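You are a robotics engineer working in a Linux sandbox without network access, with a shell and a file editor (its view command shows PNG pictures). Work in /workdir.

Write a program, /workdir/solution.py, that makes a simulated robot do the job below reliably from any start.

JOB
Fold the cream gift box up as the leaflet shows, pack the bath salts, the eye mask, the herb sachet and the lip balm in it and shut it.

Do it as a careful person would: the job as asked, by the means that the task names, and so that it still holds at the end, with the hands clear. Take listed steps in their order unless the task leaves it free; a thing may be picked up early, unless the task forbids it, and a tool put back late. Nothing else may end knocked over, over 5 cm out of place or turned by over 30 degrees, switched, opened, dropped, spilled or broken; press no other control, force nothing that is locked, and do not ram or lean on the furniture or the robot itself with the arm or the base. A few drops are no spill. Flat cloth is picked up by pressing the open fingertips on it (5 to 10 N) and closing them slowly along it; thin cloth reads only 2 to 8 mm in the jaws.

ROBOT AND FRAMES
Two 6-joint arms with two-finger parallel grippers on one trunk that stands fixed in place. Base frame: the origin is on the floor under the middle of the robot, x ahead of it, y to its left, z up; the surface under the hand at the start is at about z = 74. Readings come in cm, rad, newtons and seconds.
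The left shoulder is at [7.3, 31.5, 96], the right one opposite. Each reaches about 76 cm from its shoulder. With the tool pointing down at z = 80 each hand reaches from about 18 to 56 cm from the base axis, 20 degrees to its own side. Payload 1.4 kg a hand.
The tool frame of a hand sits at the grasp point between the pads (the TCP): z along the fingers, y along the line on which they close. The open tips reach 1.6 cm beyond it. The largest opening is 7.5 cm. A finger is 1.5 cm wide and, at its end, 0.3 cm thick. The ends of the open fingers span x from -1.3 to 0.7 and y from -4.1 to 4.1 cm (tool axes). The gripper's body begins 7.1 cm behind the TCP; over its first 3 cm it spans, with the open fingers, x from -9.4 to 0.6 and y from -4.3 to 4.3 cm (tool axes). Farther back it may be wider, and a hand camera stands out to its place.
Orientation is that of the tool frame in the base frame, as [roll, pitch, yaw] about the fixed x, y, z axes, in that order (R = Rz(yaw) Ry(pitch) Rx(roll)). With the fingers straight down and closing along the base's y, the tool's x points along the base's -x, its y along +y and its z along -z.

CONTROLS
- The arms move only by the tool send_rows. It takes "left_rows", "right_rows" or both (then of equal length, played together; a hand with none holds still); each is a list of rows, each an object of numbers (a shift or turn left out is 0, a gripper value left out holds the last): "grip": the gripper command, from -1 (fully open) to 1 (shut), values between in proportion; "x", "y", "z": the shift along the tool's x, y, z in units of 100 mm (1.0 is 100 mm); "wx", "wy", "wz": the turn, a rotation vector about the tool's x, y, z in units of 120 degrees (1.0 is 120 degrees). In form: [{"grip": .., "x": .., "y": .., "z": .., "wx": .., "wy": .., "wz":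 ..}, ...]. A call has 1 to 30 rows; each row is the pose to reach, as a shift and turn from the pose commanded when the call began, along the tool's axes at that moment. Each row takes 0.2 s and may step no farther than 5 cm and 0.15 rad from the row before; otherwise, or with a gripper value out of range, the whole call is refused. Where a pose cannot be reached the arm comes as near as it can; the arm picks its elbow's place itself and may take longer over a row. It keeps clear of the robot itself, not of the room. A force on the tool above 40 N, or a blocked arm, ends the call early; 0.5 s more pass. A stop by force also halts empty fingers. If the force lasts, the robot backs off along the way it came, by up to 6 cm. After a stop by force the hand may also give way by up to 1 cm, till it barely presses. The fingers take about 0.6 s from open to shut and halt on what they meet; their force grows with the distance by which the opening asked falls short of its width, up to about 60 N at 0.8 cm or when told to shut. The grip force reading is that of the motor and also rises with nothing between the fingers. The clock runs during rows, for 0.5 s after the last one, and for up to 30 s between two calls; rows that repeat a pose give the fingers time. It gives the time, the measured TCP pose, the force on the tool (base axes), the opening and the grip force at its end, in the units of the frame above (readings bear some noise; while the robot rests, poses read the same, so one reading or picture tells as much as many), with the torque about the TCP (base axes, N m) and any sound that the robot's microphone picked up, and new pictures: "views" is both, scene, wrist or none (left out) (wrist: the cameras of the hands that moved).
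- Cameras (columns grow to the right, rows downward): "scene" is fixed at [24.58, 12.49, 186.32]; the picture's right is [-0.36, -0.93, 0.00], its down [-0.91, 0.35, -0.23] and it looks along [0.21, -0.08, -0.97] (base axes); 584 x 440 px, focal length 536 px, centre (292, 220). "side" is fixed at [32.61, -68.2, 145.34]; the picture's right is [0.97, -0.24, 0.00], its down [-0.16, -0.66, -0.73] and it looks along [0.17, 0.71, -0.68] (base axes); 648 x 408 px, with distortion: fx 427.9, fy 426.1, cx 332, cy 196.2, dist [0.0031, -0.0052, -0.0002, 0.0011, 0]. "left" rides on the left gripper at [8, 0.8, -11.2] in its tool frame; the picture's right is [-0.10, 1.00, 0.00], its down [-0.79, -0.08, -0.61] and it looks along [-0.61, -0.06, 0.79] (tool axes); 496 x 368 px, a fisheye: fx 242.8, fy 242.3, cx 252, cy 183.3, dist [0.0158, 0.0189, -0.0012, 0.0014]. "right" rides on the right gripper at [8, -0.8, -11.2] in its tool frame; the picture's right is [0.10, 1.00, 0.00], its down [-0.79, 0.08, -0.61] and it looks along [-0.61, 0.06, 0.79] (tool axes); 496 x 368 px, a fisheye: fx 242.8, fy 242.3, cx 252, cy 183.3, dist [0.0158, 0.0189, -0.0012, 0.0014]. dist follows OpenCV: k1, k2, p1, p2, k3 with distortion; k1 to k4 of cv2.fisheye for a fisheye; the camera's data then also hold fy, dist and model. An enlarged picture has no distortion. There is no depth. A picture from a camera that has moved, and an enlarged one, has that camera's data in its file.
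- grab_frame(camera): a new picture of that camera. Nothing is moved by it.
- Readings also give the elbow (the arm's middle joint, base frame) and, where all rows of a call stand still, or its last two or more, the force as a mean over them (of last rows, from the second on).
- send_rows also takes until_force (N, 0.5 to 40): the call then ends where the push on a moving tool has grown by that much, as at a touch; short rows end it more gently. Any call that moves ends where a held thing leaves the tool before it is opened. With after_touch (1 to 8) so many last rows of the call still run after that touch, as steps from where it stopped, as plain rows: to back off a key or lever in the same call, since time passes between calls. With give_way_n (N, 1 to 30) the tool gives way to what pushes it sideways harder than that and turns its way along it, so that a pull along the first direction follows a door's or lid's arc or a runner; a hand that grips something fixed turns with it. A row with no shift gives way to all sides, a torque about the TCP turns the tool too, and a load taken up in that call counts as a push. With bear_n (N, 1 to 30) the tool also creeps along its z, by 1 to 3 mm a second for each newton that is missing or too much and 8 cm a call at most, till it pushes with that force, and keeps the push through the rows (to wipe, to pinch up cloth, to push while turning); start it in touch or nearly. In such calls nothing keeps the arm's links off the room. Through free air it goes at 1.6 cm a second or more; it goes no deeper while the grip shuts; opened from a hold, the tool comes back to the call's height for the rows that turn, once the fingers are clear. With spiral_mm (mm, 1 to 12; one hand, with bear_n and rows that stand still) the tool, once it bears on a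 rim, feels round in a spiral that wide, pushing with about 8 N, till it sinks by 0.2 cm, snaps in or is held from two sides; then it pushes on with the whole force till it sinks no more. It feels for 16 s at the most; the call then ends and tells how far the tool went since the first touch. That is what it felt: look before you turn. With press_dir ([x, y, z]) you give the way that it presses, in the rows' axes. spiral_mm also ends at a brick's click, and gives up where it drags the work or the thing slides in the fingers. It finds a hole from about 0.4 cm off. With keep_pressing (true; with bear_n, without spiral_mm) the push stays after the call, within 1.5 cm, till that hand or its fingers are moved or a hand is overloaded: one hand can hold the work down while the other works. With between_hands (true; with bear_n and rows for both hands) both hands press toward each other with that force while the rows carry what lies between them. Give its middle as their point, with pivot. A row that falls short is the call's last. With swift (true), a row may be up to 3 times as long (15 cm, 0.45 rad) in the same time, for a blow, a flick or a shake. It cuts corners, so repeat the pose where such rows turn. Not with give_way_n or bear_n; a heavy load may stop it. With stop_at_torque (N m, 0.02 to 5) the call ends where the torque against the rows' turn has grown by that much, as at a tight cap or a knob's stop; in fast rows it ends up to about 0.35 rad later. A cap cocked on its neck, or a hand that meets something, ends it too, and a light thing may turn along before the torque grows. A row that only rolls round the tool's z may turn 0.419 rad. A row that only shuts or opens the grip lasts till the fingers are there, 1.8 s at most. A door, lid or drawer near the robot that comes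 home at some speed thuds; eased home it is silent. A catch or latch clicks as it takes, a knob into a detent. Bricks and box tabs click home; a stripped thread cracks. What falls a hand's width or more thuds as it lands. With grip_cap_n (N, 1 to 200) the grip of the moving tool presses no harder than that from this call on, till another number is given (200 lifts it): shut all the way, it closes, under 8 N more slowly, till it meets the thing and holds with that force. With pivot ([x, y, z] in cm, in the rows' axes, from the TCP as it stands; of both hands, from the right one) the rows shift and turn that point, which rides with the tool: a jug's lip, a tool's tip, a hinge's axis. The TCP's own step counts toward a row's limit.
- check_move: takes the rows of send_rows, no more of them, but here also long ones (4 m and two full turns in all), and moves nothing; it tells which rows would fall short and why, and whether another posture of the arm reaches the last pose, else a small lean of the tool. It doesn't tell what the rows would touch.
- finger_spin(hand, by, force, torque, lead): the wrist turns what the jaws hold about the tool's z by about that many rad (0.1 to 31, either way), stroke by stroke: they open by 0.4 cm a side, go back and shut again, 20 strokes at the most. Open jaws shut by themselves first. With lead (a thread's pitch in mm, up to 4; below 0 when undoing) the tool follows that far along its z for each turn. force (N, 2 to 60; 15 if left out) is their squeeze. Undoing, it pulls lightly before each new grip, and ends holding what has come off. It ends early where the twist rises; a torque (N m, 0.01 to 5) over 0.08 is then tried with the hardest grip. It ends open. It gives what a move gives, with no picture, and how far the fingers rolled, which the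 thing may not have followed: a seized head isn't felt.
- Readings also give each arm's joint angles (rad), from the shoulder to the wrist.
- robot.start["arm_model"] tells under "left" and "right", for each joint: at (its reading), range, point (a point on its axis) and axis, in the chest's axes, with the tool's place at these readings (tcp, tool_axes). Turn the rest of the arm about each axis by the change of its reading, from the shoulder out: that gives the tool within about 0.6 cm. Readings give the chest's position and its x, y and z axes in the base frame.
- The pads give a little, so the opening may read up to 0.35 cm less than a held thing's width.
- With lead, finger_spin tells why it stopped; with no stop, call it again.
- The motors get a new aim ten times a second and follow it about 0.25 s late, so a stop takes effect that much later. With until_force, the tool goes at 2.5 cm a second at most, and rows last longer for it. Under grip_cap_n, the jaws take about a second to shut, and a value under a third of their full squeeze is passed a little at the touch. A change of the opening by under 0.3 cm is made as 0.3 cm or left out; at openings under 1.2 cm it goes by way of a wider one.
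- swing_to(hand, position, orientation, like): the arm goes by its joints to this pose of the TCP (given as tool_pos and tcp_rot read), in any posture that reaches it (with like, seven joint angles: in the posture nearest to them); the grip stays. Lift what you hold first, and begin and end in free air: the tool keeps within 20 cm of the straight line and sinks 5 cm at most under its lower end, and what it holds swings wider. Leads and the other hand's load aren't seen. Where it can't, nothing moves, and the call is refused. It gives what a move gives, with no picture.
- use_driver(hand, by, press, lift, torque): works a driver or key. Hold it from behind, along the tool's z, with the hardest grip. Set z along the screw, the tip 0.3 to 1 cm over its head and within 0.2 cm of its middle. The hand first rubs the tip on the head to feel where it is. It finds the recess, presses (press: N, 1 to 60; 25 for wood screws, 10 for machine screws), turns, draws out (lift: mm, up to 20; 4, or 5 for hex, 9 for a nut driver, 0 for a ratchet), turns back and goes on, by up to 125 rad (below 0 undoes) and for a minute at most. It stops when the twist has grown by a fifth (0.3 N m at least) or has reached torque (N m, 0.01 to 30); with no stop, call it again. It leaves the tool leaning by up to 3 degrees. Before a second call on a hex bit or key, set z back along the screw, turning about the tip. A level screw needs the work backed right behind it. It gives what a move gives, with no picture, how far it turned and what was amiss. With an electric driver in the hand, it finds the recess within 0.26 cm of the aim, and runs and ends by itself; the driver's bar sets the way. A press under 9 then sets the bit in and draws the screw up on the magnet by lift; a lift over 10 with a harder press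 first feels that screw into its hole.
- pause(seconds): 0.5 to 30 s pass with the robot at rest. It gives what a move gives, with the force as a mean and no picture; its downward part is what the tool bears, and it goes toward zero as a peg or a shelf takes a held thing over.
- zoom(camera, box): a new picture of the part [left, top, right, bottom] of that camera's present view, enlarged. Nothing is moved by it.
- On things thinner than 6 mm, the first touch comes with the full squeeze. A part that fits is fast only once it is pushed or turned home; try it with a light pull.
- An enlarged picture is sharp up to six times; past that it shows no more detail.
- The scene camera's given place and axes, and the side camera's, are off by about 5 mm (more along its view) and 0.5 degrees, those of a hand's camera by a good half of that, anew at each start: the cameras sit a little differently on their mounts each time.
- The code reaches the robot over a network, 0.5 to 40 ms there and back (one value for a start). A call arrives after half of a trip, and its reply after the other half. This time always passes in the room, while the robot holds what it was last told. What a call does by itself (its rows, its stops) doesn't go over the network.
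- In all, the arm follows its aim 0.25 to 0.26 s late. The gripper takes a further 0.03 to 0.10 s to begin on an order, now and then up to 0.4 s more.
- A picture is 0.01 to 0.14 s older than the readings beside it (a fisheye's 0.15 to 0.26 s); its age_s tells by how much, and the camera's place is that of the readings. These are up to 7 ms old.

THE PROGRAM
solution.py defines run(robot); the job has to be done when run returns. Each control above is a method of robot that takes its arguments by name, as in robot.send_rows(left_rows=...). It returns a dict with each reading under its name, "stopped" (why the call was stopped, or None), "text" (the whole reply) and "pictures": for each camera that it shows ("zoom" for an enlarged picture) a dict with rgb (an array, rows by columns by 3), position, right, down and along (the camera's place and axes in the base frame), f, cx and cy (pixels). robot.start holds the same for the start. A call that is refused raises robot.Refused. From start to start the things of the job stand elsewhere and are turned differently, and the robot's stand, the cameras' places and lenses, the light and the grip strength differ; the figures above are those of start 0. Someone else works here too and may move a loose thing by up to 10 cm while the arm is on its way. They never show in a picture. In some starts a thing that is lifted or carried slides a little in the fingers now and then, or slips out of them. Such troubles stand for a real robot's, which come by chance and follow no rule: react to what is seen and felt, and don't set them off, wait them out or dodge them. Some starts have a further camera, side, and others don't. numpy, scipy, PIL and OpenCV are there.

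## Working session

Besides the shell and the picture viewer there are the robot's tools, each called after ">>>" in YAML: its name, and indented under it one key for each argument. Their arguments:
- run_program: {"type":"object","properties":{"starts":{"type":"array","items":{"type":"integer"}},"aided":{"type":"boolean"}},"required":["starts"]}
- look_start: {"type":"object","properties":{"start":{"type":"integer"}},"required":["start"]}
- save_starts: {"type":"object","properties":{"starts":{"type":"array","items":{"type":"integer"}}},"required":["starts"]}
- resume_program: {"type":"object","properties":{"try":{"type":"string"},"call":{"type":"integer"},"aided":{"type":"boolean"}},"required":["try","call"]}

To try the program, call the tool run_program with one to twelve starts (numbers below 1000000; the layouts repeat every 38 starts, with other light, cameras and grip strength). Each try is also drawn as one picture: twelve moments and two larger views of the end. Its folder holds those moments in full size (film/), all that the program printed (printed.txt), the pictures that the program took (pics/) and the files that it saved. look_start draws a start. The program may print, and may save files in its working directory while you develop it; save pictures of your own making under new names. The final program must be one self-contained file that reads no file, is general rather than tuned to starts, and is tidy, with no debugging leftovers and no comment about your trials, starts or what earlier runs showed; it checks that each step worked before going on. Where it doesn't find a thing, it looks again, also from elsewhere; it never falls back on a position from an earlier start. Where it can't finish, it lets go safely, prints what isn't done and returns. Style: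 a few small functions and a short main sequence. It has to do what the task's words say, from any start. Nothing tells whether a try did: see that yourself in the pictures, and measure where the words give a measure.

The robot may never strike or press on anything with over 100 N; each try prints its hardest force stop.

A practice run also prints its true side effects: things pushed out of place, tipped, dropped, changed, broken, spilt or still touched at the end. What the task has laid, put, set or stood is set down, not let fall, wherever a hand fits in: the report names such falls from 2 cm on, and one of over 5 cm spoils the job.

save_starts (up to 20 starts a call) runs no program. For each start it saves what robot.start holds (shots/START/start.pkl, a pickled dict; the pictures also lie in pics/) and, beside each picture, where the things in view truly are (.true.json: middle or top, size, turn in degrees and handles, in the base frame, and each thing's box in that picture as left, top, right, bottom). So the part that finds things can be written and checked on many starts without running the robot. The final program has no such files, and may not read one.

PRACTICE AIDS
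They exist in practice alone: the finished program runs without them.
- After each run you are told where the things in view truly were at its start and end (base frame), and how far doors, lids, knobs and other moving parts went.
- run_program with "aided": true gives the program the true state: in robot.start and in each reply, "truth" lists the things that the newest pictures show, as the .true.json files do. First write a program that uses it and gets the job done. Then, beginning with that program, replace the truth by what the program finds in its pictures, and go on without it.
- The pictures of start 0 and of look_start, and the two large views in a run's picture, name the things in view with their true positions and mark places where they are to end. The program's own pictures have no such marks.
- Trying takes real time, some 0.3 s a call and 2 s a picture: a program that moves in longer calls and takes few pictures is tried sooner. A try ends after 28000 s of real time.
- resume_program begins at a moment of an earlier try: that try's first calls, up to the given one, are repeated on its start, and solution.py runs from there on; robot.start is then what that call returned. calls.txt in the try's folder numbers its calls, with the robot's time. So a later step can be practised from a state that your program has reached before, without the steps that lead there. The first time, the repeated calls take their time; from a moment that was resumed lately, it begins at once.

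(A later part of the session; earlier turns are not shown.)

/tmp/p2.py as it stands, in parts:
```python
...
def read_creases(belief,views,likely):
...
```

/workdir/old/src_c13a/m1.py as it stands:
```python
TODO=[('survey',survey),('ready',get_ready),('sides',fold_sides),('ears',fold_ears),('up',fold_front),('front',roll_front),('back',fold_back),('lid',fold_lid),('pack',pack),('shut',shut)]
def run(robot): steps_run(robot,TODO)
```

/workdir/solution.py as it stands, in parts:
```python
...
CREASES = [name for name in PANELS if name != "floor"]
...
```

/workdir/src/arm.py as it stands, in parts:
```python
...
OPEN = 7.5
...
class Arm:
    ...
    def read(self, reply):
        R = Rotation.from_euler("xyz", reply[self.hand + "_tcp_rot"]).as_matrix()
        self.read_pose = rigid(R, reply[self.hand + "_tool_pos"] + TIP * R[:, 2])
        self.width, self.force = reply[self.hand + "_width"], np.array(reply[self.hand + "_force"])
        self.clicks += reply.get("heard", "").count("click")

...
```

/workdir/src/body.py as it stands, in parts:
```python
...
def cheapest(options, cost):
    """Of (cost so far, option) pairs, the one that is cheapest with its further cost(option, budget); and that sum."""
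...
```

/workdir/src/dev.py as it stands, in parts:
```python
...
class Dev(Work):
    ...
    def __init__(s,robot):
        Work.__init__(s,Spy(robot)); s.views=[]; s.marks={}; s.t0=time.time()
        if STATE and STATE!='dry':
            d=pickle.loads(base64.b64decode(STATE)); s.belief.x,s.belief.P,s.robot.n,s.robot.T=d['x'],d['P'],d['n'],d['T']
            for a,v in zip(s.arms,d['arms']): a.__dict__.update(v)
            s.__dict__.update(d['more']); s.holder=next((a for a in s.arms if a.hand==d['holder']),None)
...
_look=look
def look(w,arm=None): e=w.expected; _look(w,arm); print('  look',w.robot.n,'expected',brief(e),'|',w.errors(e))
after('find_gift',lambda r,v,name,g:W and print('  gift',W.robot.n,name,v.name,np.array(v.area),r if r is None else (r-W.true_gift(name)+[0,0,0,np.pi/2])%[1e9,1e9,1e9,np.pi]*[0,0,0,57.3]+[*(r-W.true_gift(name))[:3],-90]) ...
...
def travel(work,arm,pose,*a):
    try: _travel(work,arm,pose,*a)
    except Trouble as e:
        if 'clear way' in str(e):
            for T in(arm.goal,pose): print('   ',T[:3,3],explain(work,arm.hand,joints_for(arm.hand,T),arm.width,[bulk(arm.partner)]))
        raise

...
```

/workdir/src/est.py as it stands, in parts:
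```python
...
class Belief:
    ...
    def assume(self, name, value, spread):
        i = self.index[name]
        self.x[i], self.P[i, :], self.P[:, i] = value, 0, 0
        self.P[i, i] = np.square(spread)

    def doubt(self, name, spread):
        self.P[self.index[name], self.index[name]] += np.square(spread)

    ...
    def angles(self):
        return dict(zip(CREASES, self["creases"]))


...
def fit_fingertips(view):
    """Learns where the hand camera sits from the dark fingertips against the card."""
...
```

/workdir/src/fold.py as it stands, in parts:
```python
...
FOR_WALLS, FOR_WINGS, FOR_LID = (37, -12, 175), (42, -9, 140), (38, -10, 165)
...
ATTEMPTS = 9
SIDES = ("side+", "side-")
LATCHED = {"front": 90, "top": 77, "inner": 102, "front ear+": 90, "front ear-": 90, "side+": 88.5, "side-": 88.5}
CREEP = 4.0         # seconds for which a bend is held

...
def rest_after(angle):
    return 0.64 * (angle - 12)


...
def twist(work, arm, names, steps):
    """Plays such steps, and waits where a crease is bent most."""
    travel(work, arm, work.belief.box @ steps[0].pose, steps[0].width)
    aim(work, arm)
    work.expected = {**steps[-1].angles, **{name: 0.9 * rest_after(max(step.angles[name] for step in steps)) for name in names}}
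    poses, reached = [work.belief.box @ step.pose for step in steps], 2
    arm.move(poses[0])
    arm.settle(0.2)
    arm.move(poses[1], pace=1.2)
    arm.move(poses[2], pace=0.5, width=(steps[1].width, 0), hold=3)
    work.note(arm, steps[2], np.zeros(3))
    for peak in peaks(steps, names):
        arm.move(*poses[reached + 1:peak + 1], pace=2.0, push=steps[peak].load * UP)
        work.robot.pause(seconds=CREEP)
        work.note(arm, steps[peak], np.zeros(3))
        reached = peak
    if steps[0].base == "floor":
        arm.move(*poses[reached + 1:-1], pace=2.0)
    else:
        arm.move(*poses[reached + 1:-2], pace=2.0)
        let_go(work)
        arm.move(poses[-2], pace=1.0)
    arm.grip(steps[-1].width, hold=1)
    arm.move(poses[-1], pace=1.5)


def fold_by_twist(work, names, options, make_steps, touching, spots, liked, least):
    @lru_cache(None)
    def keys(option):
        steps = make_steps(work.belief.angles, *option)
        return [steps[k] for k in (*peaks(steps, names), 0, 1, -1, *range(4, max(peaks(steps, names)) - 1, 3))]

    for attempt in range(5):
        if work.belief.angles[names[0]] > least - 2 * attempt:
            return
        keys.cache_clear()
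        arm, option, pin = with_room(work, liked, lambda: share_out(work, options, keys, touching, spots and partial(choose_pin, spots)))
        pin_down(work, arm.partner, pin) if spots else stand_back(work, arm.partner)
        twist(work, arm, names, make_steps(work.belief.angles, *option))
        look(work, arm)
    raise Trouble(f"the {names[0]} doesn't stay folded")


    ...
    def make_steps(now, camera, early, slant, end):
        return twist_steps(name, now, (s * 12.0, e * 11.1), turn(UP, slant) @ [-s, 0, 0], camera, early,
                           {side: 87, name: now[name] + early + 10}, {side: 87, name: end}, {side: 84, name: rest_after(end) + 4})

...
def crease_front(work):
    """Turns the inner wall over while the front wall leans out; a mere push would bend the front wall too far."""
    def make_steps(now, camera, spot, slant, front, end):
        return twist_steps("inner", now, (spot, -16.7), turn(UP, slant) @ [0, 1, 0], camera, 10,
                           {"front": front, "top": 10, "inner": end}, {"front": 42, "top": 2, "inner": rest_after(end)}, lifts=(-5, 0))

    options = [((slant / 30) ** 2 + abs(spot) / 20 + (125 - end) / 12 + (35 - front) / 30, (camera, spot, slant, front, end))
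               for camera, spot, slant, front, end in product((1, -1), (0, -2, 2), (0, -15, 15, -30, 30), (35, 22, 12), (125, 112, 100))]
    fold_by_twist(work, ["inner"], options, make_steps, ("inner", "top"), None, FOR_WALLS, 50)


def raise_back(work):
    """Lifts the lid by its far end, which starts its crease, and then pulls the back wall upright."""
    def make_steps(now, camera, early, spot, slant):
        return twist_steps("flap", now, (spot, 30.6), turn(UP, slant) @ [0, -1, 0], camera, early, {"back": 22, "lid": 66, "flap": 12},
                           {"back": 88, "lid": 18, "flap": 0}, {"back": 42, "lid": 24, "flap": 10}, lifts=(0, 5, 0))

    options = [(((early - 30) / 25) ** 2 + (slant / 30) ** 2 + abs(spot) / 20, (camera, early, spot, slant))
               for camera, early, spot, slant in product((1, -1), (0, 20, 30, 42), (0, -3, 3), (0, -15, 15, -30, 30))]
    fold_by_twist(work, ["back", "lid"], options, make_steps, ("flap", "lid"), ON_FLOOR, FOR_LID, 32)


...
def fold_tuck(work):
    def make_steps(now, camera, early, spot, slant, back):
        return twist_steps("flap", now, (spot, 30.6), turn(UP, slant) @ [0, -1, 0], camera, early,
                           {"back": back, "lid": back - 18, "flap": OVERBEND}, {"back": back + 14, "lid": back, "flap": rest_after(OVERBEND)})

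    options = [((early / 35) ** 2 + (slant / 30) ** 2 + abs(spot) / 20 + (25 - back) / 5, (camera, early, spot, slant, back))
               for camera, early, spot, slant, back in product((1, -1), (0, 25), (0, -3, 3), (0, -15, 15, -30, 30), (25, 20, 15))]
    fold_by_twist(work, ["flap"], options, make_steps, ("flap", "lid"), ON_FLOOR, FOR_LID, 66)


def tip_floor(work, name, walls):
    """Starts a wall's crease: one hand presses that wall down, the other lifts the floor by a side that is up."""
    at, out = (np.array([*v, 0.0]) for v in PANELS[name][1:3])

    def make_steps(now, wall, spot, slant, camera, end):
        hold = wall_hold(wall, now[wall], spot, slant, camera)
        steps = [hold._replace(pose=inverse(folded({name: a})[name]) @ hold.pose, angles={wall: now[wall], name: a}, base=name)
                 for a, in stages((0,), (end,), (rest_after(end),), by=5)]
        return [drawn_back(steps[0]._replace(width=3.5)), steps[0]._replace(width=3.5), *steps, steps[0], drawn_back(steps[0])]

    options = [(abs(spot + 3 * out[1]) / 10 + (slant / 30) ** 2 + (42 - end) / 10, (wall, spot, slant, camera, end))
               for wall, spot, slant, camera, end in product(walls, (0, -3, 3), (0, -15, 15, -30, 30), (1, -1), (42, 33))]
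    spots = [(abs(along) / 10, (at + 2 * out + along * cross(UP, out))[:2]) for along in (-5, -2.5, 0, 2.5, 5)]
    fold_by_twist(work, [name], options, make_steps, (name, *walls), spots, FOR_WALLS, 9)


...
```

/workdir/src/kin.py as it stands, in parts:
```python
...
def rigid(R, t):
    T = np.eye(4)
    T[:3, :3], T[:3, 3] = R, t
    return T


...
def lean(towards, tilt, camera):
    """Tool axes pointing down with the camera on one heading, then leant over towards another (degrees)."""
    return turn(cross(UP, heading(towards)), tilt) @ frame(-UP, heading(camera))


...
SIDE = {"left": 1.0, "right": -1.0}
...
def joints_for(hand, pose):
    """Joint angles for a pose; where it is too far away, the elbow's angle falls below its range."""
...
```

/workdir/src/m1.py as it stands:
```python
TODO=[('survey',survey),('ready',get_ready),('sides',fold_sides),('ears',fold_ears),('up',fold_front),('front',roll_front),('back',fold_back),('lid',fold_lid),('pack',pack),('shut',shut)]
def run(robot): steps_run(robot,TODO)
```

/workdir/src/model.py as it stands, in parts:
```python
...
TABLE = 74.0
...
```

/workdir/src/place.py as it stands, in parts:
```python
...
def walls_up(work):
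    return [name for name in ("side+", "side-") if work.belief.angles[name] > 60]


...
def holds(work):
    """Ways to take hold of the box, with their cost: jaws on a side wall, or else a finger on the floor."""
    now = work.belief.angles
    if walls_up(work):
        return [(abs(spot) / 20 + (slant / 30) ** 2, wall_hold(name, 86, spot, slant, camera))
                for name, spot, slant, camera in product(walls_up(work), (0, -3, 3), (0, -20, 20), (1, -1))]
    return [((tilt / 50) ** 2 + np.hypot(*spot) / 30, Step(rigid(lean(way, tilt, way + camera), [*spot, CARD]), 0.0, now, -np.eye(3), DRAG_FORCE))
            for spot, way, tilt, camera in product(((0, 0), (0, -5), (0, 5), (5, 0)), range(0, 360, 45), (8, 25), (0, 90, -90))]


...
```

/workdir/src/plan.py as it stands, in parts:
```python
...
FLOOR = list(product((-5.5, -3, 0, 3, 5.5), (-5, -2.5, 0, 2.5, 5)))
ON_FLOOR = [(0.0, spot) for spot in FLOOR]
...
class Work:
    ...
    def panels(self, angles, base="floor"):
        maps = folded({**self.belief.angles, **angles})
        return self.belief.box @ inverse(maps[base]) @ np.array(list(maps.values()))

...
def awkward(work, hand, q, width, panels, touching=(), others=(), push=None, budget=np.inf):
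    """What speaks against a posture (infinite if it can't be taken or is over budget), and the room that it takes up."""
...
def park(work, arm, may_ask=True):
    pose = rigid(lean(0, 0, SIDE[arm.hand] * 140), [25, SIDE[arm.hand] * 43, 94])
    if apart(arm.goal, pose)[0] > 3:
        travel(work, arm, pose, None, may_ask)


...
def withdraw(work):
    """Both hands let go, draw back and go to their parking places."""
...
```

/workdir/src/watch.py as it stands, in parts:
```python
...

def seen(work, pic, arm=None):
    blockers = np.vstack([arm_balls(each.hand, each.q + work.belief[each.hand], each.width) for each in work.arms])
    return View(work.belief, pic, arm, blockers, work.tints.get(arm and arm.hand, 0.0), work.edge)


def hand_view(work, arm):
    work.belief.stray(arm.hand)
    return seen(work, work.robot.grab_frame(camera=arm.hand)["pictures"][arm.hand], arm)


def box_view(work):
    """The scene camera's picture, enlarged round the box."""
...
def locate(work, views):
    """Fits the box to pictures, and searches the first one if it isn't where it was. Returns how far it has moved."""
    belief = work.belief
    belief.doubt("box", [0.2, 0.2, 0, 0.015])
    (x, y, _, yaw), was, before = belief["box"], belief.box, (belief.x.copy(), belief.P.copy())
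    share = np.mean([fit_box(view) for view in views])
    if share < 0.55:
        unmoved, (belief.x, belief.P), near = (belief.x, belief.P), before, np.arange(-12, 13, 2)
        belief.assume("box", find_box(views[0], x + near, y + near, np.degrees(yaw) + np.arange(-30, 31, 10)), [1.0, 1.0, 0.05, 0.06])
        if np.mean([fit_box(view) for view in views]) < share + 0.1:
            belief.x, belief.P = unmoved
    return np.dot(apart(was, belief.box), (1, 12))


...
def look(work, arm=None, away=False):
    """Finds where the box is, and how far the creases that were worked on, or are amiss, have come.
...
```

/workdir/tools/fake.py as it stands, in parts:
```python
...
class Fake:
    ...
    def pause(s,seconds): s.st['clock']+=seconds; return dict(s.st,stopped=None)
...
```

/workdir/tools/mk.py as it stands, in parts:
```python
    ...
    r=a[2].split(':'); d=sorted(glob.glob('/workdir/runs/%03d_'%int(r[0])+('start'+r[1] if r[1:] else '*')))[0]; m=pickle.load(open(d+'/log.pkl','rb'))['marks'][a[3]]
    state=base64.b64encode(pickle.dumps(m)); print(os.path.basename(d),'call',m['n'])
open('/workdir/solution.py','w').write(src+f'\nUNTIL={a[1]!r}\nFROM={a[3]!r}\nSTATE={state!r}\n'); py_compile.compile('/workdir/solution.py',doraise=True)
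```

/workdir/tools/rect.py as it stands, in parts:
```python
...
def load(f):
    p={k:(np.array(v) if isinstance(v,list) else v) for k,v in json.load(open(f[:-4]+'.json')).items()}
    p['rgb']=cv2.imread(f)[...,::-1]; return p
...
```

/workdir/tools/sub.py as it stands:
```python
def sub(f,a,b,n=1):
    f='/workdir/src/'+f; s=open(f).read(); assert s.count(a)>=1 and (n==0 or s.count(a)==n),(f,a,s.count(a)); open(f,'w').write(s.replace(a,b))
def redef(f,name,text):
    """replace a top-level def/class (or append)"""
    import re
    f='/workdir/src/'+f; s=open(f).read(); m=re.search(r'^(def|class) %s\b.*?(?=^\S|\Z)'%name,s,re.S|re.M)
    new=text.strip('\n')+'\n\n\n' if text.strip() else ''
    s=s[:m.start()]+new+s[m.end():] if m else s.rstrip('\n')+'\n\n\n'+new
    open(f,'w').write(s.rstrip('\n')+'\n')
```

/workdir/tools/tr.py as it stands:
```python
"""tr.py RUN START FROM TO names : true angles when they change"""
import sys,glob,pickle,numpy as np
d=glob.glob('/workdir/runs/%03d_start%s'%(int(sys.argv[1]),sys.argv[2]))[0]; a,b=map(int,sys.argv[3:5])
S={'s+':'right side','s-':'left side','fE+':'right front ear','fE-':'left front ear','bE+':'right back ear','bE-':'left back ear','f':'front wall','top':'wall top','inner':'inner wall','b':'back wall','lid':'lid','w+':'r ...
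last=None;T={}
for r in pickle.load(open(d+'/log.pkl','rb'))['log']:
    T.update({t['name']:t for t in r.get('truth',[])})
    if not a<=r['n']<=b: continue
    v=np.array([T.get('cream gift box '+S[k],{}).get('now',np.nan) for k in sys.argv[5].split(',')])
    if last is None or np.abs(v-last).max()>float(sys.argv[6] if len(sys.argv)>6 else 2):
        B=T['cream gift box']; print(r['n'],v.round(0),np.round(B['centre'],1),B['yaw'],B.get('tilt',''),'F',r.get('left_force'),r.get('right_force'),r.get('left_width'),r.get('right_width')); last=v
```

View /tmp/m.png

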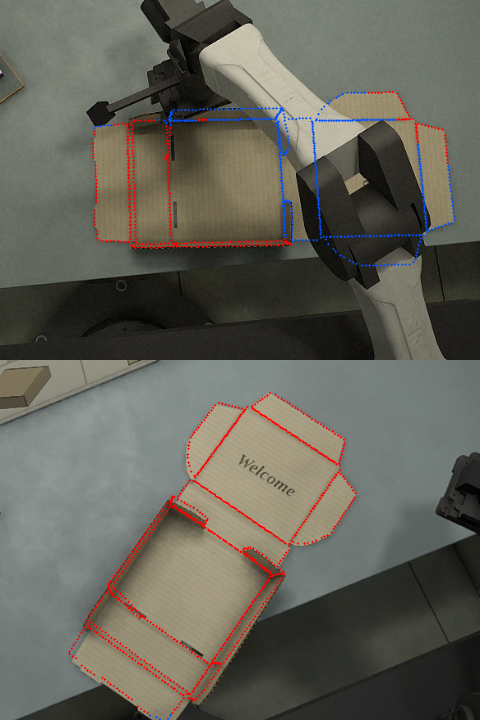

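```bash
cd /workdir && cat tools/sub.py tools/t6.py tools/dry.py; for s in 40 47 57 38 49; do python3 tools/tr.py 84 $s 330 640 b,lid,flap 8 2>&1 | tail -n 14 | tr '\n' ' ' | cut -c1-700; echo; done
```

```text
def sub(f,a,b,n=1):
    f='/workdir/src/'+f; s=open(f).read(); assert s.count(a)>=1 and (n==0 or s.count(a)==n),(f,a,s.count(a)); open(f,'w').write(s.replace(a,b))
def redef(f,name,text):
    """replace a top-level def/class (or append)"""
    import re
    f='/workdir/src/'+f; s=open(f).read(); m=re.search(r'^(def|class) %s\b.*?(?=^\S|\Z)'%name,s,re.S|re.M)
    new=text.strip('\n')+'\n\n\n' if text.strip() else ''
    s=s[:m.start()]+new+s[m.end():] if m else s.rstrip('\n')+'\n\n\n'+new
    open(f,'w').write(s.rstrip('\n')+'\n')
"""t6.py START... : dry run of the whole job with an ideal robot and ideal outcomes"""
exec(open('/workdir/tools/dry.py').read())
exec(open('/workdir/src/m1.py').read())
from multiprocessing import Pool
import io,contextlib
OUT={('back','lid','flap'):None}
def look(w,arm=None):
    e,w.expected=w.expected,{}
    if e.get('flap',0)>60 and e['back']<80: e=dict(flap=76,back=11,lid=28)
    elif 'lid' in e and len(e)==3 and e['back']<80: e=dict(back=36,lid=25,flap=8)
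    for k,v in e.items(): w.belief.assume(k,v,1)
locate=lambda w,v:0; hand_view=box_view=fit_fingertips=lambda *a:None; find_in_hand=lambda v,n,h:h
def seek_gifts(w,names):
    T={t['name']:t for c in('scene','left','right') for t in json.load(open(f'/workdir/shots/{w.s}/pics/000_{c}.true.json'))['things']}; w.robot.T.update(T)
    for n in names: w.gifts[n]=w.true_gift(n)
def see_gift(w,v,name): return 0
_pick=pick
def pick(w,arm,name,held,width): w.robot.r.thing=width; return _pick(w,arm,name,held,width)
_put=put_in
def put_in(w,arm,name,held,target): _put(w,arm,name,held,target); w.gifts[name]=np.array([*carry(w.belief.box,target[:3,3]),w.belief['box'][3]]); w.robot.r.thing=3
_roll=roll_over
def roll_over(w,arm,steps): _roll(w,arm,steps); w.expected=LATCHED
def one(s):
  with contextlib.redirect_stdout(io.StringIO()) as o:
    w=Dev(Fake(int(s))); w.s=s; w.verbose=False; t=time.time()
    for n,f in TODO:
        try: print(n); f(w)
        except Trouble as e: print('TROUBLE',n,e,w.belief['box'][[0,1,3]]*[1,1,57.3]); pickle.dump(w.state(),open(f'/tmp/dry{s}.pkl','wb')); break
        if n=='survey': print('START',s,(w.belief['box'][[0,1,3]]*[1,1,57.3]).round(),'edge',round(w.edge))
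        if n==os.environ.get('UNTIL'): break
    print('END',w.robot.n,round(w.robot.clock),round(time.time()-t))
  L=o.getvalue().split('\n'); open(f'/tmp/dry{s}.txt','w').write('\n'.join(L))
  return ' '.join(l if l[:3] in('STA','TRO','END') else '/'+next(x for x in L[k::-1] if x[:1]!=' ') for k,l in enumerate(L) if l[:3] in('STA','TRO','END') or 'slid' in l)
if __name__=='__main__':
    for r in Pool(2).imap(one,sys.argv[1:] or range(38)): print(r,flush=True)
import os,sys,json,pickle,glob
sys.path.insert(0,'/workdir/tools')
from fake import Fake
from mont import mont
for _f in os.environ.get('MODS','kin model cam est see arm body plan watch fold place pack').split()+['dev']:
    exec(compile(open(f'/workdir/src/{_f}.py').read(),f'/workdir/src/{_f}.py','exec'),globals())
STATE='dry'
Arm.q=property(lambda s: s.wanted if hasattr(s,'wanted') else joints_for(s.hand,s.read_pose))
330 [ 0. -0.  0.] [ 37.2 -11.3  74.2] -154.0 0 F [-1.0, 0.3, 1.3] [-2.3, -0.8, 1.9] 0.0 0.0 440 [28.  4.  0.] [37.5 -8.6 78.7] 176.0 32 F [-3.2, 8.4, -2.0] [-0.2, 1.9, 24.0] 0.19 0.0 442 [14.  0.  0.] [37.6 -7.6 76. ] 176.0 14 F [3.2, -7.1, -1.7] [0.1, 0.1, 23.8] 0.19 0.0 465 [12.  2. 26.] [37.6 -7.4 74.1] 176.0 0 F [0.2, -0.3, 23.5] [2.5, -3.1, -1.0] 0.0 0.22 466 [26. 58. 17.] [37.6 -7.4 74.1] 176.0 0 F [-0.3, 0.4, 25.7] [-9.2, -3.6, -2.0] 0.0 0.22 468 [77. 28.  4.] [37.7 -7.4 74.1] 176.0 0 F [-0.9, 0.8, 24.6] [-4.2, -5.5, -5.5] 0.0 0.22 470 [38. 29.  9.] [37.6 -7.5 74.2] 175.0 0 F [-1.1, 0.4, 24.6] [5.1, 2.3, 0.8] 0.0 0.22 486 [ 40.  26. -15.] [37.7 -7.5 74.1] 176.0 0 F [-0.7, -0.3, 23.5] 

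330 [ 0. -0.  0.] [ 39.7 -16.5  74.1] -175.0 0 F None None None None 450 [30.  2.  0.] [36.4 -9.5 78.5] 174.0 32 F [-3.7, 9.7, -2.1] [0.3, 1.7, 22.3] 0.22 0.0 452 [14.  0.  0.] [36.5 -8.5 76. ] 174.0 14 F [3.4, -3.6, 0.4] [-0.4, -0.8, 22.1] 0.22 0.0 475 [11.  2. 29.] [36.3 -8.3 74.1] 174.0 0 F [0.2, 0.4, 24.0] [0.9, -3.9, -1.9] 0.0 0.22 476 [21. 64. 20.] [36.4 -8.3 74.1] 174.0 0 F [-0.5, -1.3, 23.8] [-5.0, -3.6, 1.0] 0.0 0.22 478 [68. 39.  3.] [36.4 -8.3 74.1] 174.0 0 F [0.4, -0.7, 22.9] [-5.0, -6.3, -5.2] 0.0 0.22 480 [32. 36. 10.] [36.4 -8.3 74.2] 174.0 0 F [-1.7, -1.2, 23.8] [5.5, -0.8, 1.9] 0.0 0.22 536 [ 31.  34. -13.] [41.6 -9.1 74.2] 138.0 0 F [2.1, -2.9, 24.0] [4.0, 0.8, -0.5] 0.0 0.

330 [0. 0. 0.] [ 38.1 -12.6  74.1] -155.0 0 F [2.0, -3.9, -1.8] [1.9, -2.7, 21.8] 4.21 0.0 405 [41.  0.  0.] [37.2 -9.4 79.4] 177.0 41 F [-3.1, 5.4, 24.4] [6.0, 0.2, -2.0] 0.0 0.2 407 [19.  0.  0.] [37.3 -7.8 76.8] 177.0 19 F [-3.3, 4.5, 24.8] [-2.8, -2.1, 0.5] 0.0 0.2 427 [15.  2. 26.] [37.4 -7.3 74.1] 177.0 0 F [-2.1, 2.3, 23.2] [1.7, -4.8, -0.3] 0.0 0.23 428 [36. 48. 18.] [37.4 -7.3 74.1] 177.0 0 F [-2.3, 2.0, 22.0] [-2.3, -3.6, 0.5] 0.0 0.2 430 [85. 19.  4.] [37.4 -7.3 74.1] 177.0 0 F [-2.5, 3.2, 24.2] [-6.7, -7.3, -12.0] 0.0 0.2 432 [48. 19.  9.] [37.4 -7.3 74.1] 177.0 0 F [-3.0, 2.6, 22.1] [3.3, 2.1, -2.3] 0.0 0.2 434 [40. 19.  9.] [37.4 -7.3 74.1] 177.0 0 F [-1.7, 2.1, 23.0] [-0.3, 1.

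442 [20.  0.  0.] [ 37.2 -11.2  76.8] 178.0 19 F [-2.4, 0.7, 23.8] [-2.9, -1.3, 0.5] 0.0 0.2 466 [15.  2. 27.] [ 37.1 -10.7  74.1] 177.0 0 F [-1.9, 1.1, 23.1] [0.0, -2.9, -0.7] 0.0 0.22 467 [15. 56. 21.] [ 37.1 -10.7  74.1] 177.0 0 F [-3.4, 0.9, 22.0] [-6.4, -3.8, 1.7] 0.0 0.21 469 [15. 34.  4.] [ 37.2 -10.8  74.1] 178.0 0 F [-2.3, 0.8, 22.2] [-6.3, -7.3, -5.8] 0.0 0.2 473 [34. 29. 11.] [ 37.2 -10.8  74.1] 178.0 0 F [-2.1, 2.7, 22.4] [-0.8, 0.2, -2.6] 0.0 2.51 508 [ 32.  28. -15.] [42.6 -7.3 74.1] 143.0 0 F [0.9, -1.5, 25.4] [1.9, 1.5, 1.1] 0.0 0.21 510 [32. 25. -2.] [42.6 -7.3 74.1] 142.0 0 F [-0.2, -1.0, 25.0] [3.0, 3.3, 0.9] 0.0 0.2 524 [34. 33. -2.] [42.6 -7.3 74.1] 142.0 0 F [0.4, -0.1,

330 [-0. -0.  0.] [ 35.9 -11.1  74.2] -174.0 0 F None None None None 406 [33.  0.  0.] [36.5 -9.1 78.4] 175.0 33 F [-3.5, 9.7, -1.0] [0.2, 3.0, 24.1] 0.2 0.0 408 [14.  0.  0.] [36.6 -8.  76. ] 175.0 13 F [3.7, -5.2, -0.7] [0.8, 0.2, 24.3] 0.2 0.0 431 [12.  2. 28.] [36.5 -8.  74.1] 175.0 0 F [-2.0, 2.7, 25.0] [0.3, -3.6, -1.1] 0.0 0.24 432 [12. 65. 18.] [36.6 -8.  74.1] 175.0 0 F [-2.0, 2.2, 24.4] [-3.3, -3.2, 0.4] 0.0 0.2 434 [12. 38.  3.] [36.7 -8.  74.1] 175.0 0 F [-1.9, 1.9, 24.6] [-7.1, -7.6, -6.1] 0.0 0.2 438 [32. 34.  9.] [36.6 -8.1 74.1] 175.0 0 F [-2.0, 3.3, 23.0] [4.0, 0.8, -0.6] 0.0 2.52 452 [32. 36. -6.] [36.7 -8.2 74.1] 175.0 0 F [-1.1, 1.5, 23.3] [-7.3, 0.8, 0.2] 0.0 0.24 489 [ 
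```

```bash
cd /workdir && cat > /tmp/ed1.py <<'E'
exec(open('/workdir/tools/sub.py').read())
redef('watch.py','read_box','''
def read_box(work, views):
    """The front wall's top is too narrow to be read."""
    work.belief.doubt("creases", [0.8 * (name != "top") for name in CREASES])
    for name, angle in work.expected.items():
        work.belief.assume(name, angle, 0.2 if name == "top" else 10.0)
    locate(work, views)
    amiss = {name: work.belief.angles[name] for name, support in zip(CREASES, sum(view.support for view in views)) if support < -10}
    likely = {name: angle for name, angle in {**amiss, **work.expected}.items() if name != "top"}
    if likely:
        read_creases(work.belief, views, likely)
        locate(work, views)
''')
redef('watch.py','calibrate','''
def hover(work, arm, spot, towards, tilt, camera, width):
    """Brings a hand over the box, or as near to that as it can come."""
    side = SIDE[arm.hand]
    places = np.linspace(work.belief["box"][:3] + np.multiply(spot, [1, side, 1]), [30, side * 30, TABLE + 16], 13)
    pose, _ = cheapest([(k / 3, rigid(lean(side * towards, tilt, side * camera), place)) for k, place in enumerate(places)],
                       lambda pose, _: awkward(work, arm.hand, joints_for(arm.hand, pose), OPEN, work.panels({}))[0])
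    travel(work, arm, pose, width)


def inspect(work):
    """A look with both hands out of the way, helped by the camera of the nearer one."""
    withdraw(work)
    look(work, keep=True)
    arm = max(work.arms, key=lambda arm: SIDE[arm.hand] * work.belief["box"][1])
    hover(work, arm, (0, 0, 14), 140, 15, 160, OPEN)
    look(work, arm, away=True)


def calibrate(work, arm):
    """Three pictures of the flat blank tell the joints' offsets and the hand camera's place."""
    for stance in (((0, 0, 14), 140, 15, 160, OPEN), ((4, 2, 7), 120, 35, 120, 0), ((-5, 2, 7), 70, 20, 70, 0)):
        hover(work, arm, *stance)
        work.robot.pause(seconds=0.5)
        view = hand_view(work, arm)
        fit_fingertips(view)
        locate(work, [box_view(work), view])
    park(work, arm)
''')
E
grep -n "locate\|look" runs/084_start47/notes.txt | sed -n 40,75p | cut -c1-200
```

```text
131:  locate 251 [0.97, 0.59] moved 0.5 right [ 0.32 -0.09  0.01] off -0.0 0.2 0.4 
134:  locate 265 [0.2, 0.86, 0.98, 0.94] moved 5.0 right [ 1.73  0.44 -0.28] off -0.1 0.2 0.1 fE-=82(77)
135:  locate 265 [0.96, 0.82] moved 0.0 right [-0.01 -0.03 -0.03] off -0.1 0.3 0.1 fE-=92(77)
136:  look 265 expected s-=84 fE-=82 | off -0.1 0.3 0.1 fE-=92(77) s-=81(80)
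138:  locate 272 [0.83, 0.84] moved 0.0 left [ 0.05 -0.02  0.02] off -0.1 0.3 0.0 fE-=92(77)
139:  locate 278 [0.78, 0.54] moved 0.0 right [-0.06  0.15  0.01] off -0.1 0.3 -0.0 fE-=91(77)
142:  locate 292 [0.88, 0.54] moved 0.0 right [0.01 0.04 0.01] off -0.1 0.3 -0.0 fE+=82(89) fE-=90(77)
143:  locate 292 [0.87, 0.57] moved 0.0 right [0.01 0.03 0.01] off -0.1 0.3 -0.0 fE-=89(77)
144:  look 292 expected s+=84 fE+=82 | off -0.1 0.3 -0.0 fE+=92(89) s+=81(80) fE-=89(77)
148:  locate 298 [0.86, 0.86] moved 0.0 left [-0.26 -0.08 -0.05] off -0.1 0.3 -0.0 fE-=88(77)
149:  locate 304 [0.97, 0.63] moved 0.1 right [-0.18 -0.2   0.24] off -0.1 0.2 0.1 fE-=87(77)
152:  locate 320 [0.95, 0.65] moved 0.4 right [-0.36 -0.   -0.01] off -0.1 0.2 0.2 fE+=92(88) fE-=86(76)
153:  locate 320 [0.95, 0.65] moved 0.0 right [-0.   -0.02  0.01] off -0.1 0.2 0.2 fE+=92(88) fE-=85(76)
154:  look 320 expected s+=81 f=17 | off -0.1 0.2 0.2 fE+=92(88) f=21(20) s+=80(80) fE-=85(76)
156:  locate 324 [0.99, 0.77] moved 0.0 right [0.08 0.12 0.06] off -0.0 0.2 0.2 fE-=82(76)
157:  locate 331 [0.98, 0.57] moved 0.0 left [-0.09  0.04  0.2 ] off -0.0 0.2 0.2 fE-=82(76)
166:  locate 345 [0.95, 0.58] moved 0.0 left [ 0.29  0.11 -0.39] off 0.1 0.2 0.2 fE-=82(77)
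167:  locate 345 [0.96, 0.61] moved 0.0 left [ 0.01  0.02 -0.01] off 0.1 0.2 0.2 fE-=82(77)
168:  look 345 expected f=45 | off 0.1 0.2 0.2 f=47(46) fE-=82(77)
172:  locate 351 [0.75, 0.73] moved 0.1 right [-0.08  0.41 -0.32] off 0.1 0.3 0.3 fE-=82(77)
175:  locate 363 [0.93, 0.52] moved 0.7 right [ 0.56 -0.47  0.22] off 0.1 0.2 0.3 inner=106(76) top=-31(2) fE-=82(77)
176:  locate 363 [0.93, 0.53] moved 0.1 right [-0.13  0.07 -0.05] off 0.1 0.2 0.4 inner=61(76) top=16(2) fE-=82(77)
177:  look 363 expected f=42 top=2 inner=65 | off 0.1 0.2 0.4 inner=61(76) top=16(2) f=36(34) fE-=82(77)
179:  locate 366 [0.97, 0.51] moved 0.0 right [ 0.08 -0.36  0.08] off 0.1 0.2 0.4 inner=60(76) top=17(2) fE-=82(77)
180:  locate 376 [0.97, 0.35] moved 0.3 right [-0.1  -0.23  0.17] off 0.1 0.1 0.7 inner=60(76) top=17(1) fE-=82(77)
181:  locate 376 [0.98, 0.35] moved 0.0 right [ 0.    0.01 -0.04] off 0.1 0.1 0.7 inner=60(76) top=17(1) fE-=82(77)
182:  look 376 expected  | off 0.1 0.1 0.7 inner=60(76) top=17(1) fE-=82(77)
185:  locate 379 [0.97, 0.7] moved 0.1 right [ 0.2   0.13 -0.07] off 0.1 0.1 0.7 inner=61(76) top=18(1)
186:  locate 386 [0.79, 0.47] moved 0.1 left [-0.32  0.22  0.14] off 0.0 0.2 0.7 inner=61(76) top=18(1)
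212:  locate 418 [0.93, 0.32] moved 0.4 left [ 0.02  0.23 -0.28] off -0.0 0.2 0.1 
213:  look 418 expected  | off -0.0 0.2 0.1 
218:  locate 424 [0.97, 0.61] moved 0.1 right [-0.03 -0.14 -0.17] off 0.1 0.2 -0.1 
219:  locate 434 [0.96, 0.7] moved 0.6 right [-0.54 -0.03 -0.14] off 0.1 0.1 0.7 
220:  look 434 expected  | off 0.1 0.1 0.7 
223:  locate 437 [0.97, 0.95] moved 0.0 right [-0.12 -0.11  0.19] off 0.1 0.1 0.7 top=75(79)
224:  locate 443 [0.96, 0.42] moved 0.0 left [-0.03 -0.11  0.02] off 0.1 0.1 0.7 top=74(79)
```

```bash
cd /workdir && python3 - <<'E'
s=open('/tmp/ed1.py').read()
s=s.replace('''    withdraw(work)
    look(work, keep=True)
    arm = max(work.arms, key=lambda arm: SIDE[arm.hand] * work.belief["box"][1])
    hover(work, arm, (0, 0, 14), 140, 15, 160, OPEN)
    look(work, arm, away=True)
''','''    withdraw(work)
    read_box(work, [box_view(work)])
    arm = max(work.arms, key=lambda arm: SIDE[arm.hand] * work.belief["box"][1])
    hover(work, arm, *STANCES[0])
    look(work, arm, away=True)
''').replace("(((0, 0, 14), 140, 15, 160, OPEN), ((4, 2, 7), 120, 35, 120, 0), ((-5, 2, 7), 70, 20, 70, 0))","STANCES").replace("[30, side * 30, TABLE + 16]","[29, side * 28, TABLE + 15]")
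exec(s)
sub('watch.py','''def seen(work''','''STANCES = (((0, 0, 14), 140, 15, 160, OPEN), ((4, 2, 7), 120, 35, 120, 0), ((-5, 2, 7), 70, 20, 70, 0))


def seen(work''')
sub('watch.py','if share < 0.55:','if share < 0.65:')
sub('plan.py','''            withdraw(work)
            look(work)
''','''            inspect(work)
''')
# twist
sub('fold.py','''    work.expected = {**steps[-1].angles, **{name: 0.9 * rest_after(max(step.angles[name] for step in steps)) for name in names}}
    poses, reached''','''    work.expected = steps[0].angles
    poses, reached''')
sub('fold.py','''        reached = peak
    if steps[0].base''','''        reached = peak
    work.expected = {**steps[-1].angles, **{name: 0.9 * rest_after(max(step.angles[name] for step in steps)) for name in names}}
    if steps[0].base''')
sub('fold.py','def fold_by_twist(work, names, options, make_steps, touching, spots, liked, least):','''def fold_by_twist(work, names, options, make_steps, touching, spots, liked, least, sagging=()):
    """Bends creases till the first stays at the least angle. spots: where the other hand may press the card down."""''')
sub('fold.py','''        twist(work, arm, names, make_steps(work.belief.angles, *option))
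        look(work, arm)
''','''        twist(work, arm, names, make_steps(work.belief.angles, *option))
        work.expected.update(sagging)
        look(work, arm, away=True)
''')
sub('fold.py','ON_FLOOR, FOR_LID, 66)','ON_FLOOR, FOR_LID, 66, {"back": 16, "lid": 27, "flap": 78})')
sub('fold.py','abs(spot + 3 * out[1]) / 10 + (slant / 30) ** 2','abs(spot) / 10 + (slant / 30) ** 2')
sub('fold.py','product(walls, (0, -3, 3), (0, -15, 15, -30, 30)','product(walls, WALL_SPOTS, (0, -15, 15, -30, 30)')
sub('fold.py','SIDES = ("side+", "side-")\n','SIDES = ("side+", "side-")\nWALL_SPOTS = (0, -1, 3)     # where a side wall is held; nearer the front, a finger would unlatch the inner wall\n')
sub('place.py','product(walls_up(work), (0, -3, 3),','product(walls_up(work), WALL_SPOTS,')
sub('place.py','for name in ("side+", "side-") if','for name in SIDES if')
sub('fold.py','{"back": 88, "lid": 18, "flap": 0}, {"back": 42, "lid": 24, "flap": 10}, lifts=(0, 5, 0))','{"back": 88, "lid": 10, "flap": 0}, {"back": 42, "lid": 24, "flap": 10}, lifts=(0, 8, 0))')
sub('fold.py','''    fold_by_twist(work, ["back", "lid"], options, make_steps, ("flap", "lid"), ON_FLOOR, FOR_LID, 32)''','''    spots = [((5 - spot[1]) / 8, spot) for spot in FLOOR]
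    fold_by_twist(work, ["back", "lid"], options, make_steps, ("flap", "lid"), spots, FOR_LID, 30)''')
sub('fold.py','(125 - end) / 12 + (35 - front) / 30','(118 - end) / 12 + (35 - front) / 30')
sub('fold.py','(125, 112, 100)','(118, 110, 100)')
sub('dev.py','def look(w,arm=None): e=w.expected; _look(w,arm);','def look(w,arm=None,away=False): e=w.expected; _look(w,arm,away);')
sub('dev.py',"s.belief.x,s.belief.P,s.robot.n,s.robot.T=d['x'],d['P'],d['n'],d['T']","s.belief.x,s.belief.P,s.robot.n,s.robot.T=d['x'],d['P'],d['n'],d['T']")
s=open('/workdir/tools/mk.py').read()
s=s.replace("    state=base64","""    if len(m['x'])<60 and os.path.exists(d+'/states.pkl'):
        S=pickle.load(open(d+'/states.pkl','rb')); m['x'],m['P']=S[max(k for k in S if k<=m['n'])]
    state=base64""")
open('/workdir/tools/mk.py','w').write(s)
s=open('/workdir/tools/t6.py').read().replace("def look(w,arm=None):","def look(w,arm=None,away=False):\n    if away: park(w,arm)").replace("locate=lambda","read_box=locate=lambda")
open('/workdir/tools/t6.py','w').write(s)
E
grep -n "lack" runs/084_start47/notes.txt | sed -n 95,135p | cut -c1-170; ls runs/084_*/states.pkl
```

```text
200:     403 85>85 8>4 104>98 | s 80 82 e 91 103 w 3.78 [ 6.16 -6.72  5.53] lack [ 0.14 -0.68 -1.07] F [ 0.   3.2 11.9]
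202:     406 85>88 14>12 108>126 | s 88 88 e 89 89 w 3.71 [ 6.28 -6.93  3.01] lack [-0.12 -0.18 -0.1 ] F [ 0.   4.  13.6]
203:     407 85>90 19>20 112>133 | s 88 88 e 90 90 w 3.78 [ 6.   -7.66  2.27] lack [0.3  0.04 1.52] F [ 0.   3.5 12.7]
204:     408 85>90 24>22 117>133 | s 88 88 e 90 90 w 3.74 [ 6.06 -7.73  2.33] lack [ 0.24 -0.05  1.18] F [ 0.   2.5 12. ]
205:     409 85>90 30>22 121>132 | s 88 88 e 90 90 w 3.74 [ 6.1  -7.72  2.4 ] lack [ 0.2  -0.26  0.87] F [ 0.   2.  11.2]
206:     411 90>91 77>58 102>121 90>90 90>90 88>89 88>89 | s 89 89 e 90 90 w 0.9 [ 6.1  -7.79  2.35] lack [0.2  0.34 0.03] F [ 1.6 -2.1 19.4]
207:     412 90>90 77>65 102>114 90>90 90>90 88>88 88>88 | s 88 88 e 90 90 w 1.57 [ 6.09 -8.    2.37] lack [0.21 0.55 0.02] F [ 0.4 -1.1 20.9]
208:     413 90>90 77>66 102>114 90>90 90>90 88>88 88>88 | s 88 88 e 90 90 w 0.86 [ 6.13 -7.79  2.37] lack [0.17 0.34 0.02] F [-3.5  1.7 20.6]
211:     414 90>90 77>80 102>100 90>90 90>90 88>89 88>89 | s 89 89 e 90 90 w 1.57 [ 6.15 -8.03  2.31] lack [0.15 0.58 0.08] F [-3.5  1.1 20.3]
225:     449 89>89 0>-0 [ 8.54 -2.83  1.69] lack [ 0.13 -0.3   0.03] F [0. 0. 0.]
226:     451 89>89 33>32 [ 8.64 -0.68  7.69] lack [ 0.03  0.19 -0.21] F [0. 0. 0.]
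233:     475 13>11 -1>2 30>29 [-1.91 28.5   5.71] lack [-0.56 -0.15 -0.67] F [0. 0. 0.]
234:     477 22>21 66>64 12>20 [-2.   13.39 18.44] lack [-0.47 -0.68 -0.19] F [0. 0. 0.]
235:     479 88>68 18>39 0>3 [-1.81  4.56 20.66] lack [-0.66 -0.97  0.06] F [0. 0. 0.]
243:     494 35>29 30>37 20>10 41>36 [10.27 15.42 13.52] lack [-0.42 -0.01  0.54] F [0. 0. 0.]
244:     497 35>29 30>35 -30>10 155>146 [ 5.88 16.06 13.58] lack [ 0.32 -0.17  0.26] F [0. 0. 0.]
257:     534 33>nan 31>nan 9>10 1>1 [-10.11  16.85  12.91] lack [-0.4   0.21  0.1 ] F [0. 0. 0.]
258:     537 33>nan 31>34 -30>-13 155>154 [-5.84 16.49 13.45] lack [-0.27 -0.27 -0.01] F [0. 0. 0.]
306:     613 33>nan 28>31 -1>-1 [-2.34 19.73 16.67] lack [-0.13  0.15  0.44] F [0. 0. 0.]
307:     615 20>nan 2>21 140>135 [-2.43 24.37  7.61] lack [-0.04  0.42  0.22] F [0. 0. 0.]
344:     738 29>16 14>29 95>78 [ 0.13 18.06  9.61] lack [-0.13  0.05  0.01] F [0. 0. 0.]
345:     739 32>20 18>32 95>78 [-0.13 16.86 11.29] lack [ 0.13 -0.13 -0.26] F [-0.   0.1  0.1]
346:     740 35>nan 22>35 95>78 [-0.12 15.09 12.54] lack [ 0.12  0.1  -0.25] F [-0.  -0.6  0.3]
347:     741 38>nan 25>38 95>78 [-0.04 13.31 13.66] lack [ 0.04  0.22 -0.29] F [ 0.  -0.8  0.5]
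348:     742 42>nan 29>42 95>78 [ 0.05 11.49 14.52] lack [-0.05  0.26 -0.29] F [ 0.  -1.   0.7]
349:     743 45>nan 32>43 95>78 [ 0.09 10.07 15.11] lack [-0.09  0.13 -0.29] F [-0.  -1.2  0.9]
350:     744 48>nan 36>48 95>78 [ 0.28  8.76 15.02] lack [-0.28  0.    0.16] F [-0.  -1.5  1.2]
351:     745 52>nan 39>50 95>78 [ 0.44  7.13 15.26] lack [-0.44  0.16  0.14] F [-0.  -0.7  1.3]
352:     746 55>nan 43>52 95>78 [ 0.29  5.61 15.39] lack [-0.29  0.19  0.05] F [-0.  -0.1  1.4]
353:     747 58>nan 44>53 95>78 [ 0.33  4.78 15.33] lack [-0.33 -0.04 -0.01] F [ 0.  -0.   1.3]
354:     748 62>nan 45>56 95>78 [ 0.39  3.67 15.09] lack [-0.39  0.01  0.08] F [-0.   0.   1.4]
355:     749 65>nan 46>57 95>78 [ 0.36  2.51 14.9 ] lack [-0.36  0.1   0.06] F [0.  0.2 1.4]
356:     750 69>nan 48>58 95>78 [ 0.41  1.69 14.59] lack [-0.41 -0.14  0.08] F [-0.   0.2  1.4]
357:     751 72>nan 49>58 95>78 [ 0.46  0.78 14.35] lack [-0.46 -0.27 -0.04] F [-0.   0.5  1.6]
358:     752 76>nan 50>57 95>78 [ 0.51 -0.15 13.95] lack [-0.51 -0.36 -0.08] F [-0.   0.7  2.2]
359:     753 79>nan 51>57 95>78 [ 0.57 -0.71 13.63] lack [-0.57 -0.78 -0.29] F [-0.   1.   2.9]
360:     754 81>nan 55>58 95>78 [ 0.67 -2.61 12.88] lack [-0.67  0.22 -0.31] F [-0.   1.7  4.6]
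361:     755 83>nan 59>60 95>78 [ 0.67 -3.3  11.92] lack [-0.67  0.08 -0.19] F [-0.   0.6  4.3]
362:     756 84>nan 62>64 95>78 [ 0.66 -3.99 10.88] lack [-0.66 -0.   -0.09] F [0.  0.2 4.3]
363:     757 86>nan 66>68 95>78 [ 0.7  -4.69  9.81] lack [-0.7   0.02 -0.01] F [0.  0.2 4.3]
364:     758 88>nan 70>72 95>78 [ 0.76 -5.25  8.65] lack [-0.76 -0.01  0.09] F [0.  0.2 4.2]
runs/084_start38/states.pkl
runs/084_start40/states.pkl
runs/084_start47/states.pkl
runs/084_start49/states.pkl
runs/084_start56/states.pkl
runs/084_start57/states.pkl
```

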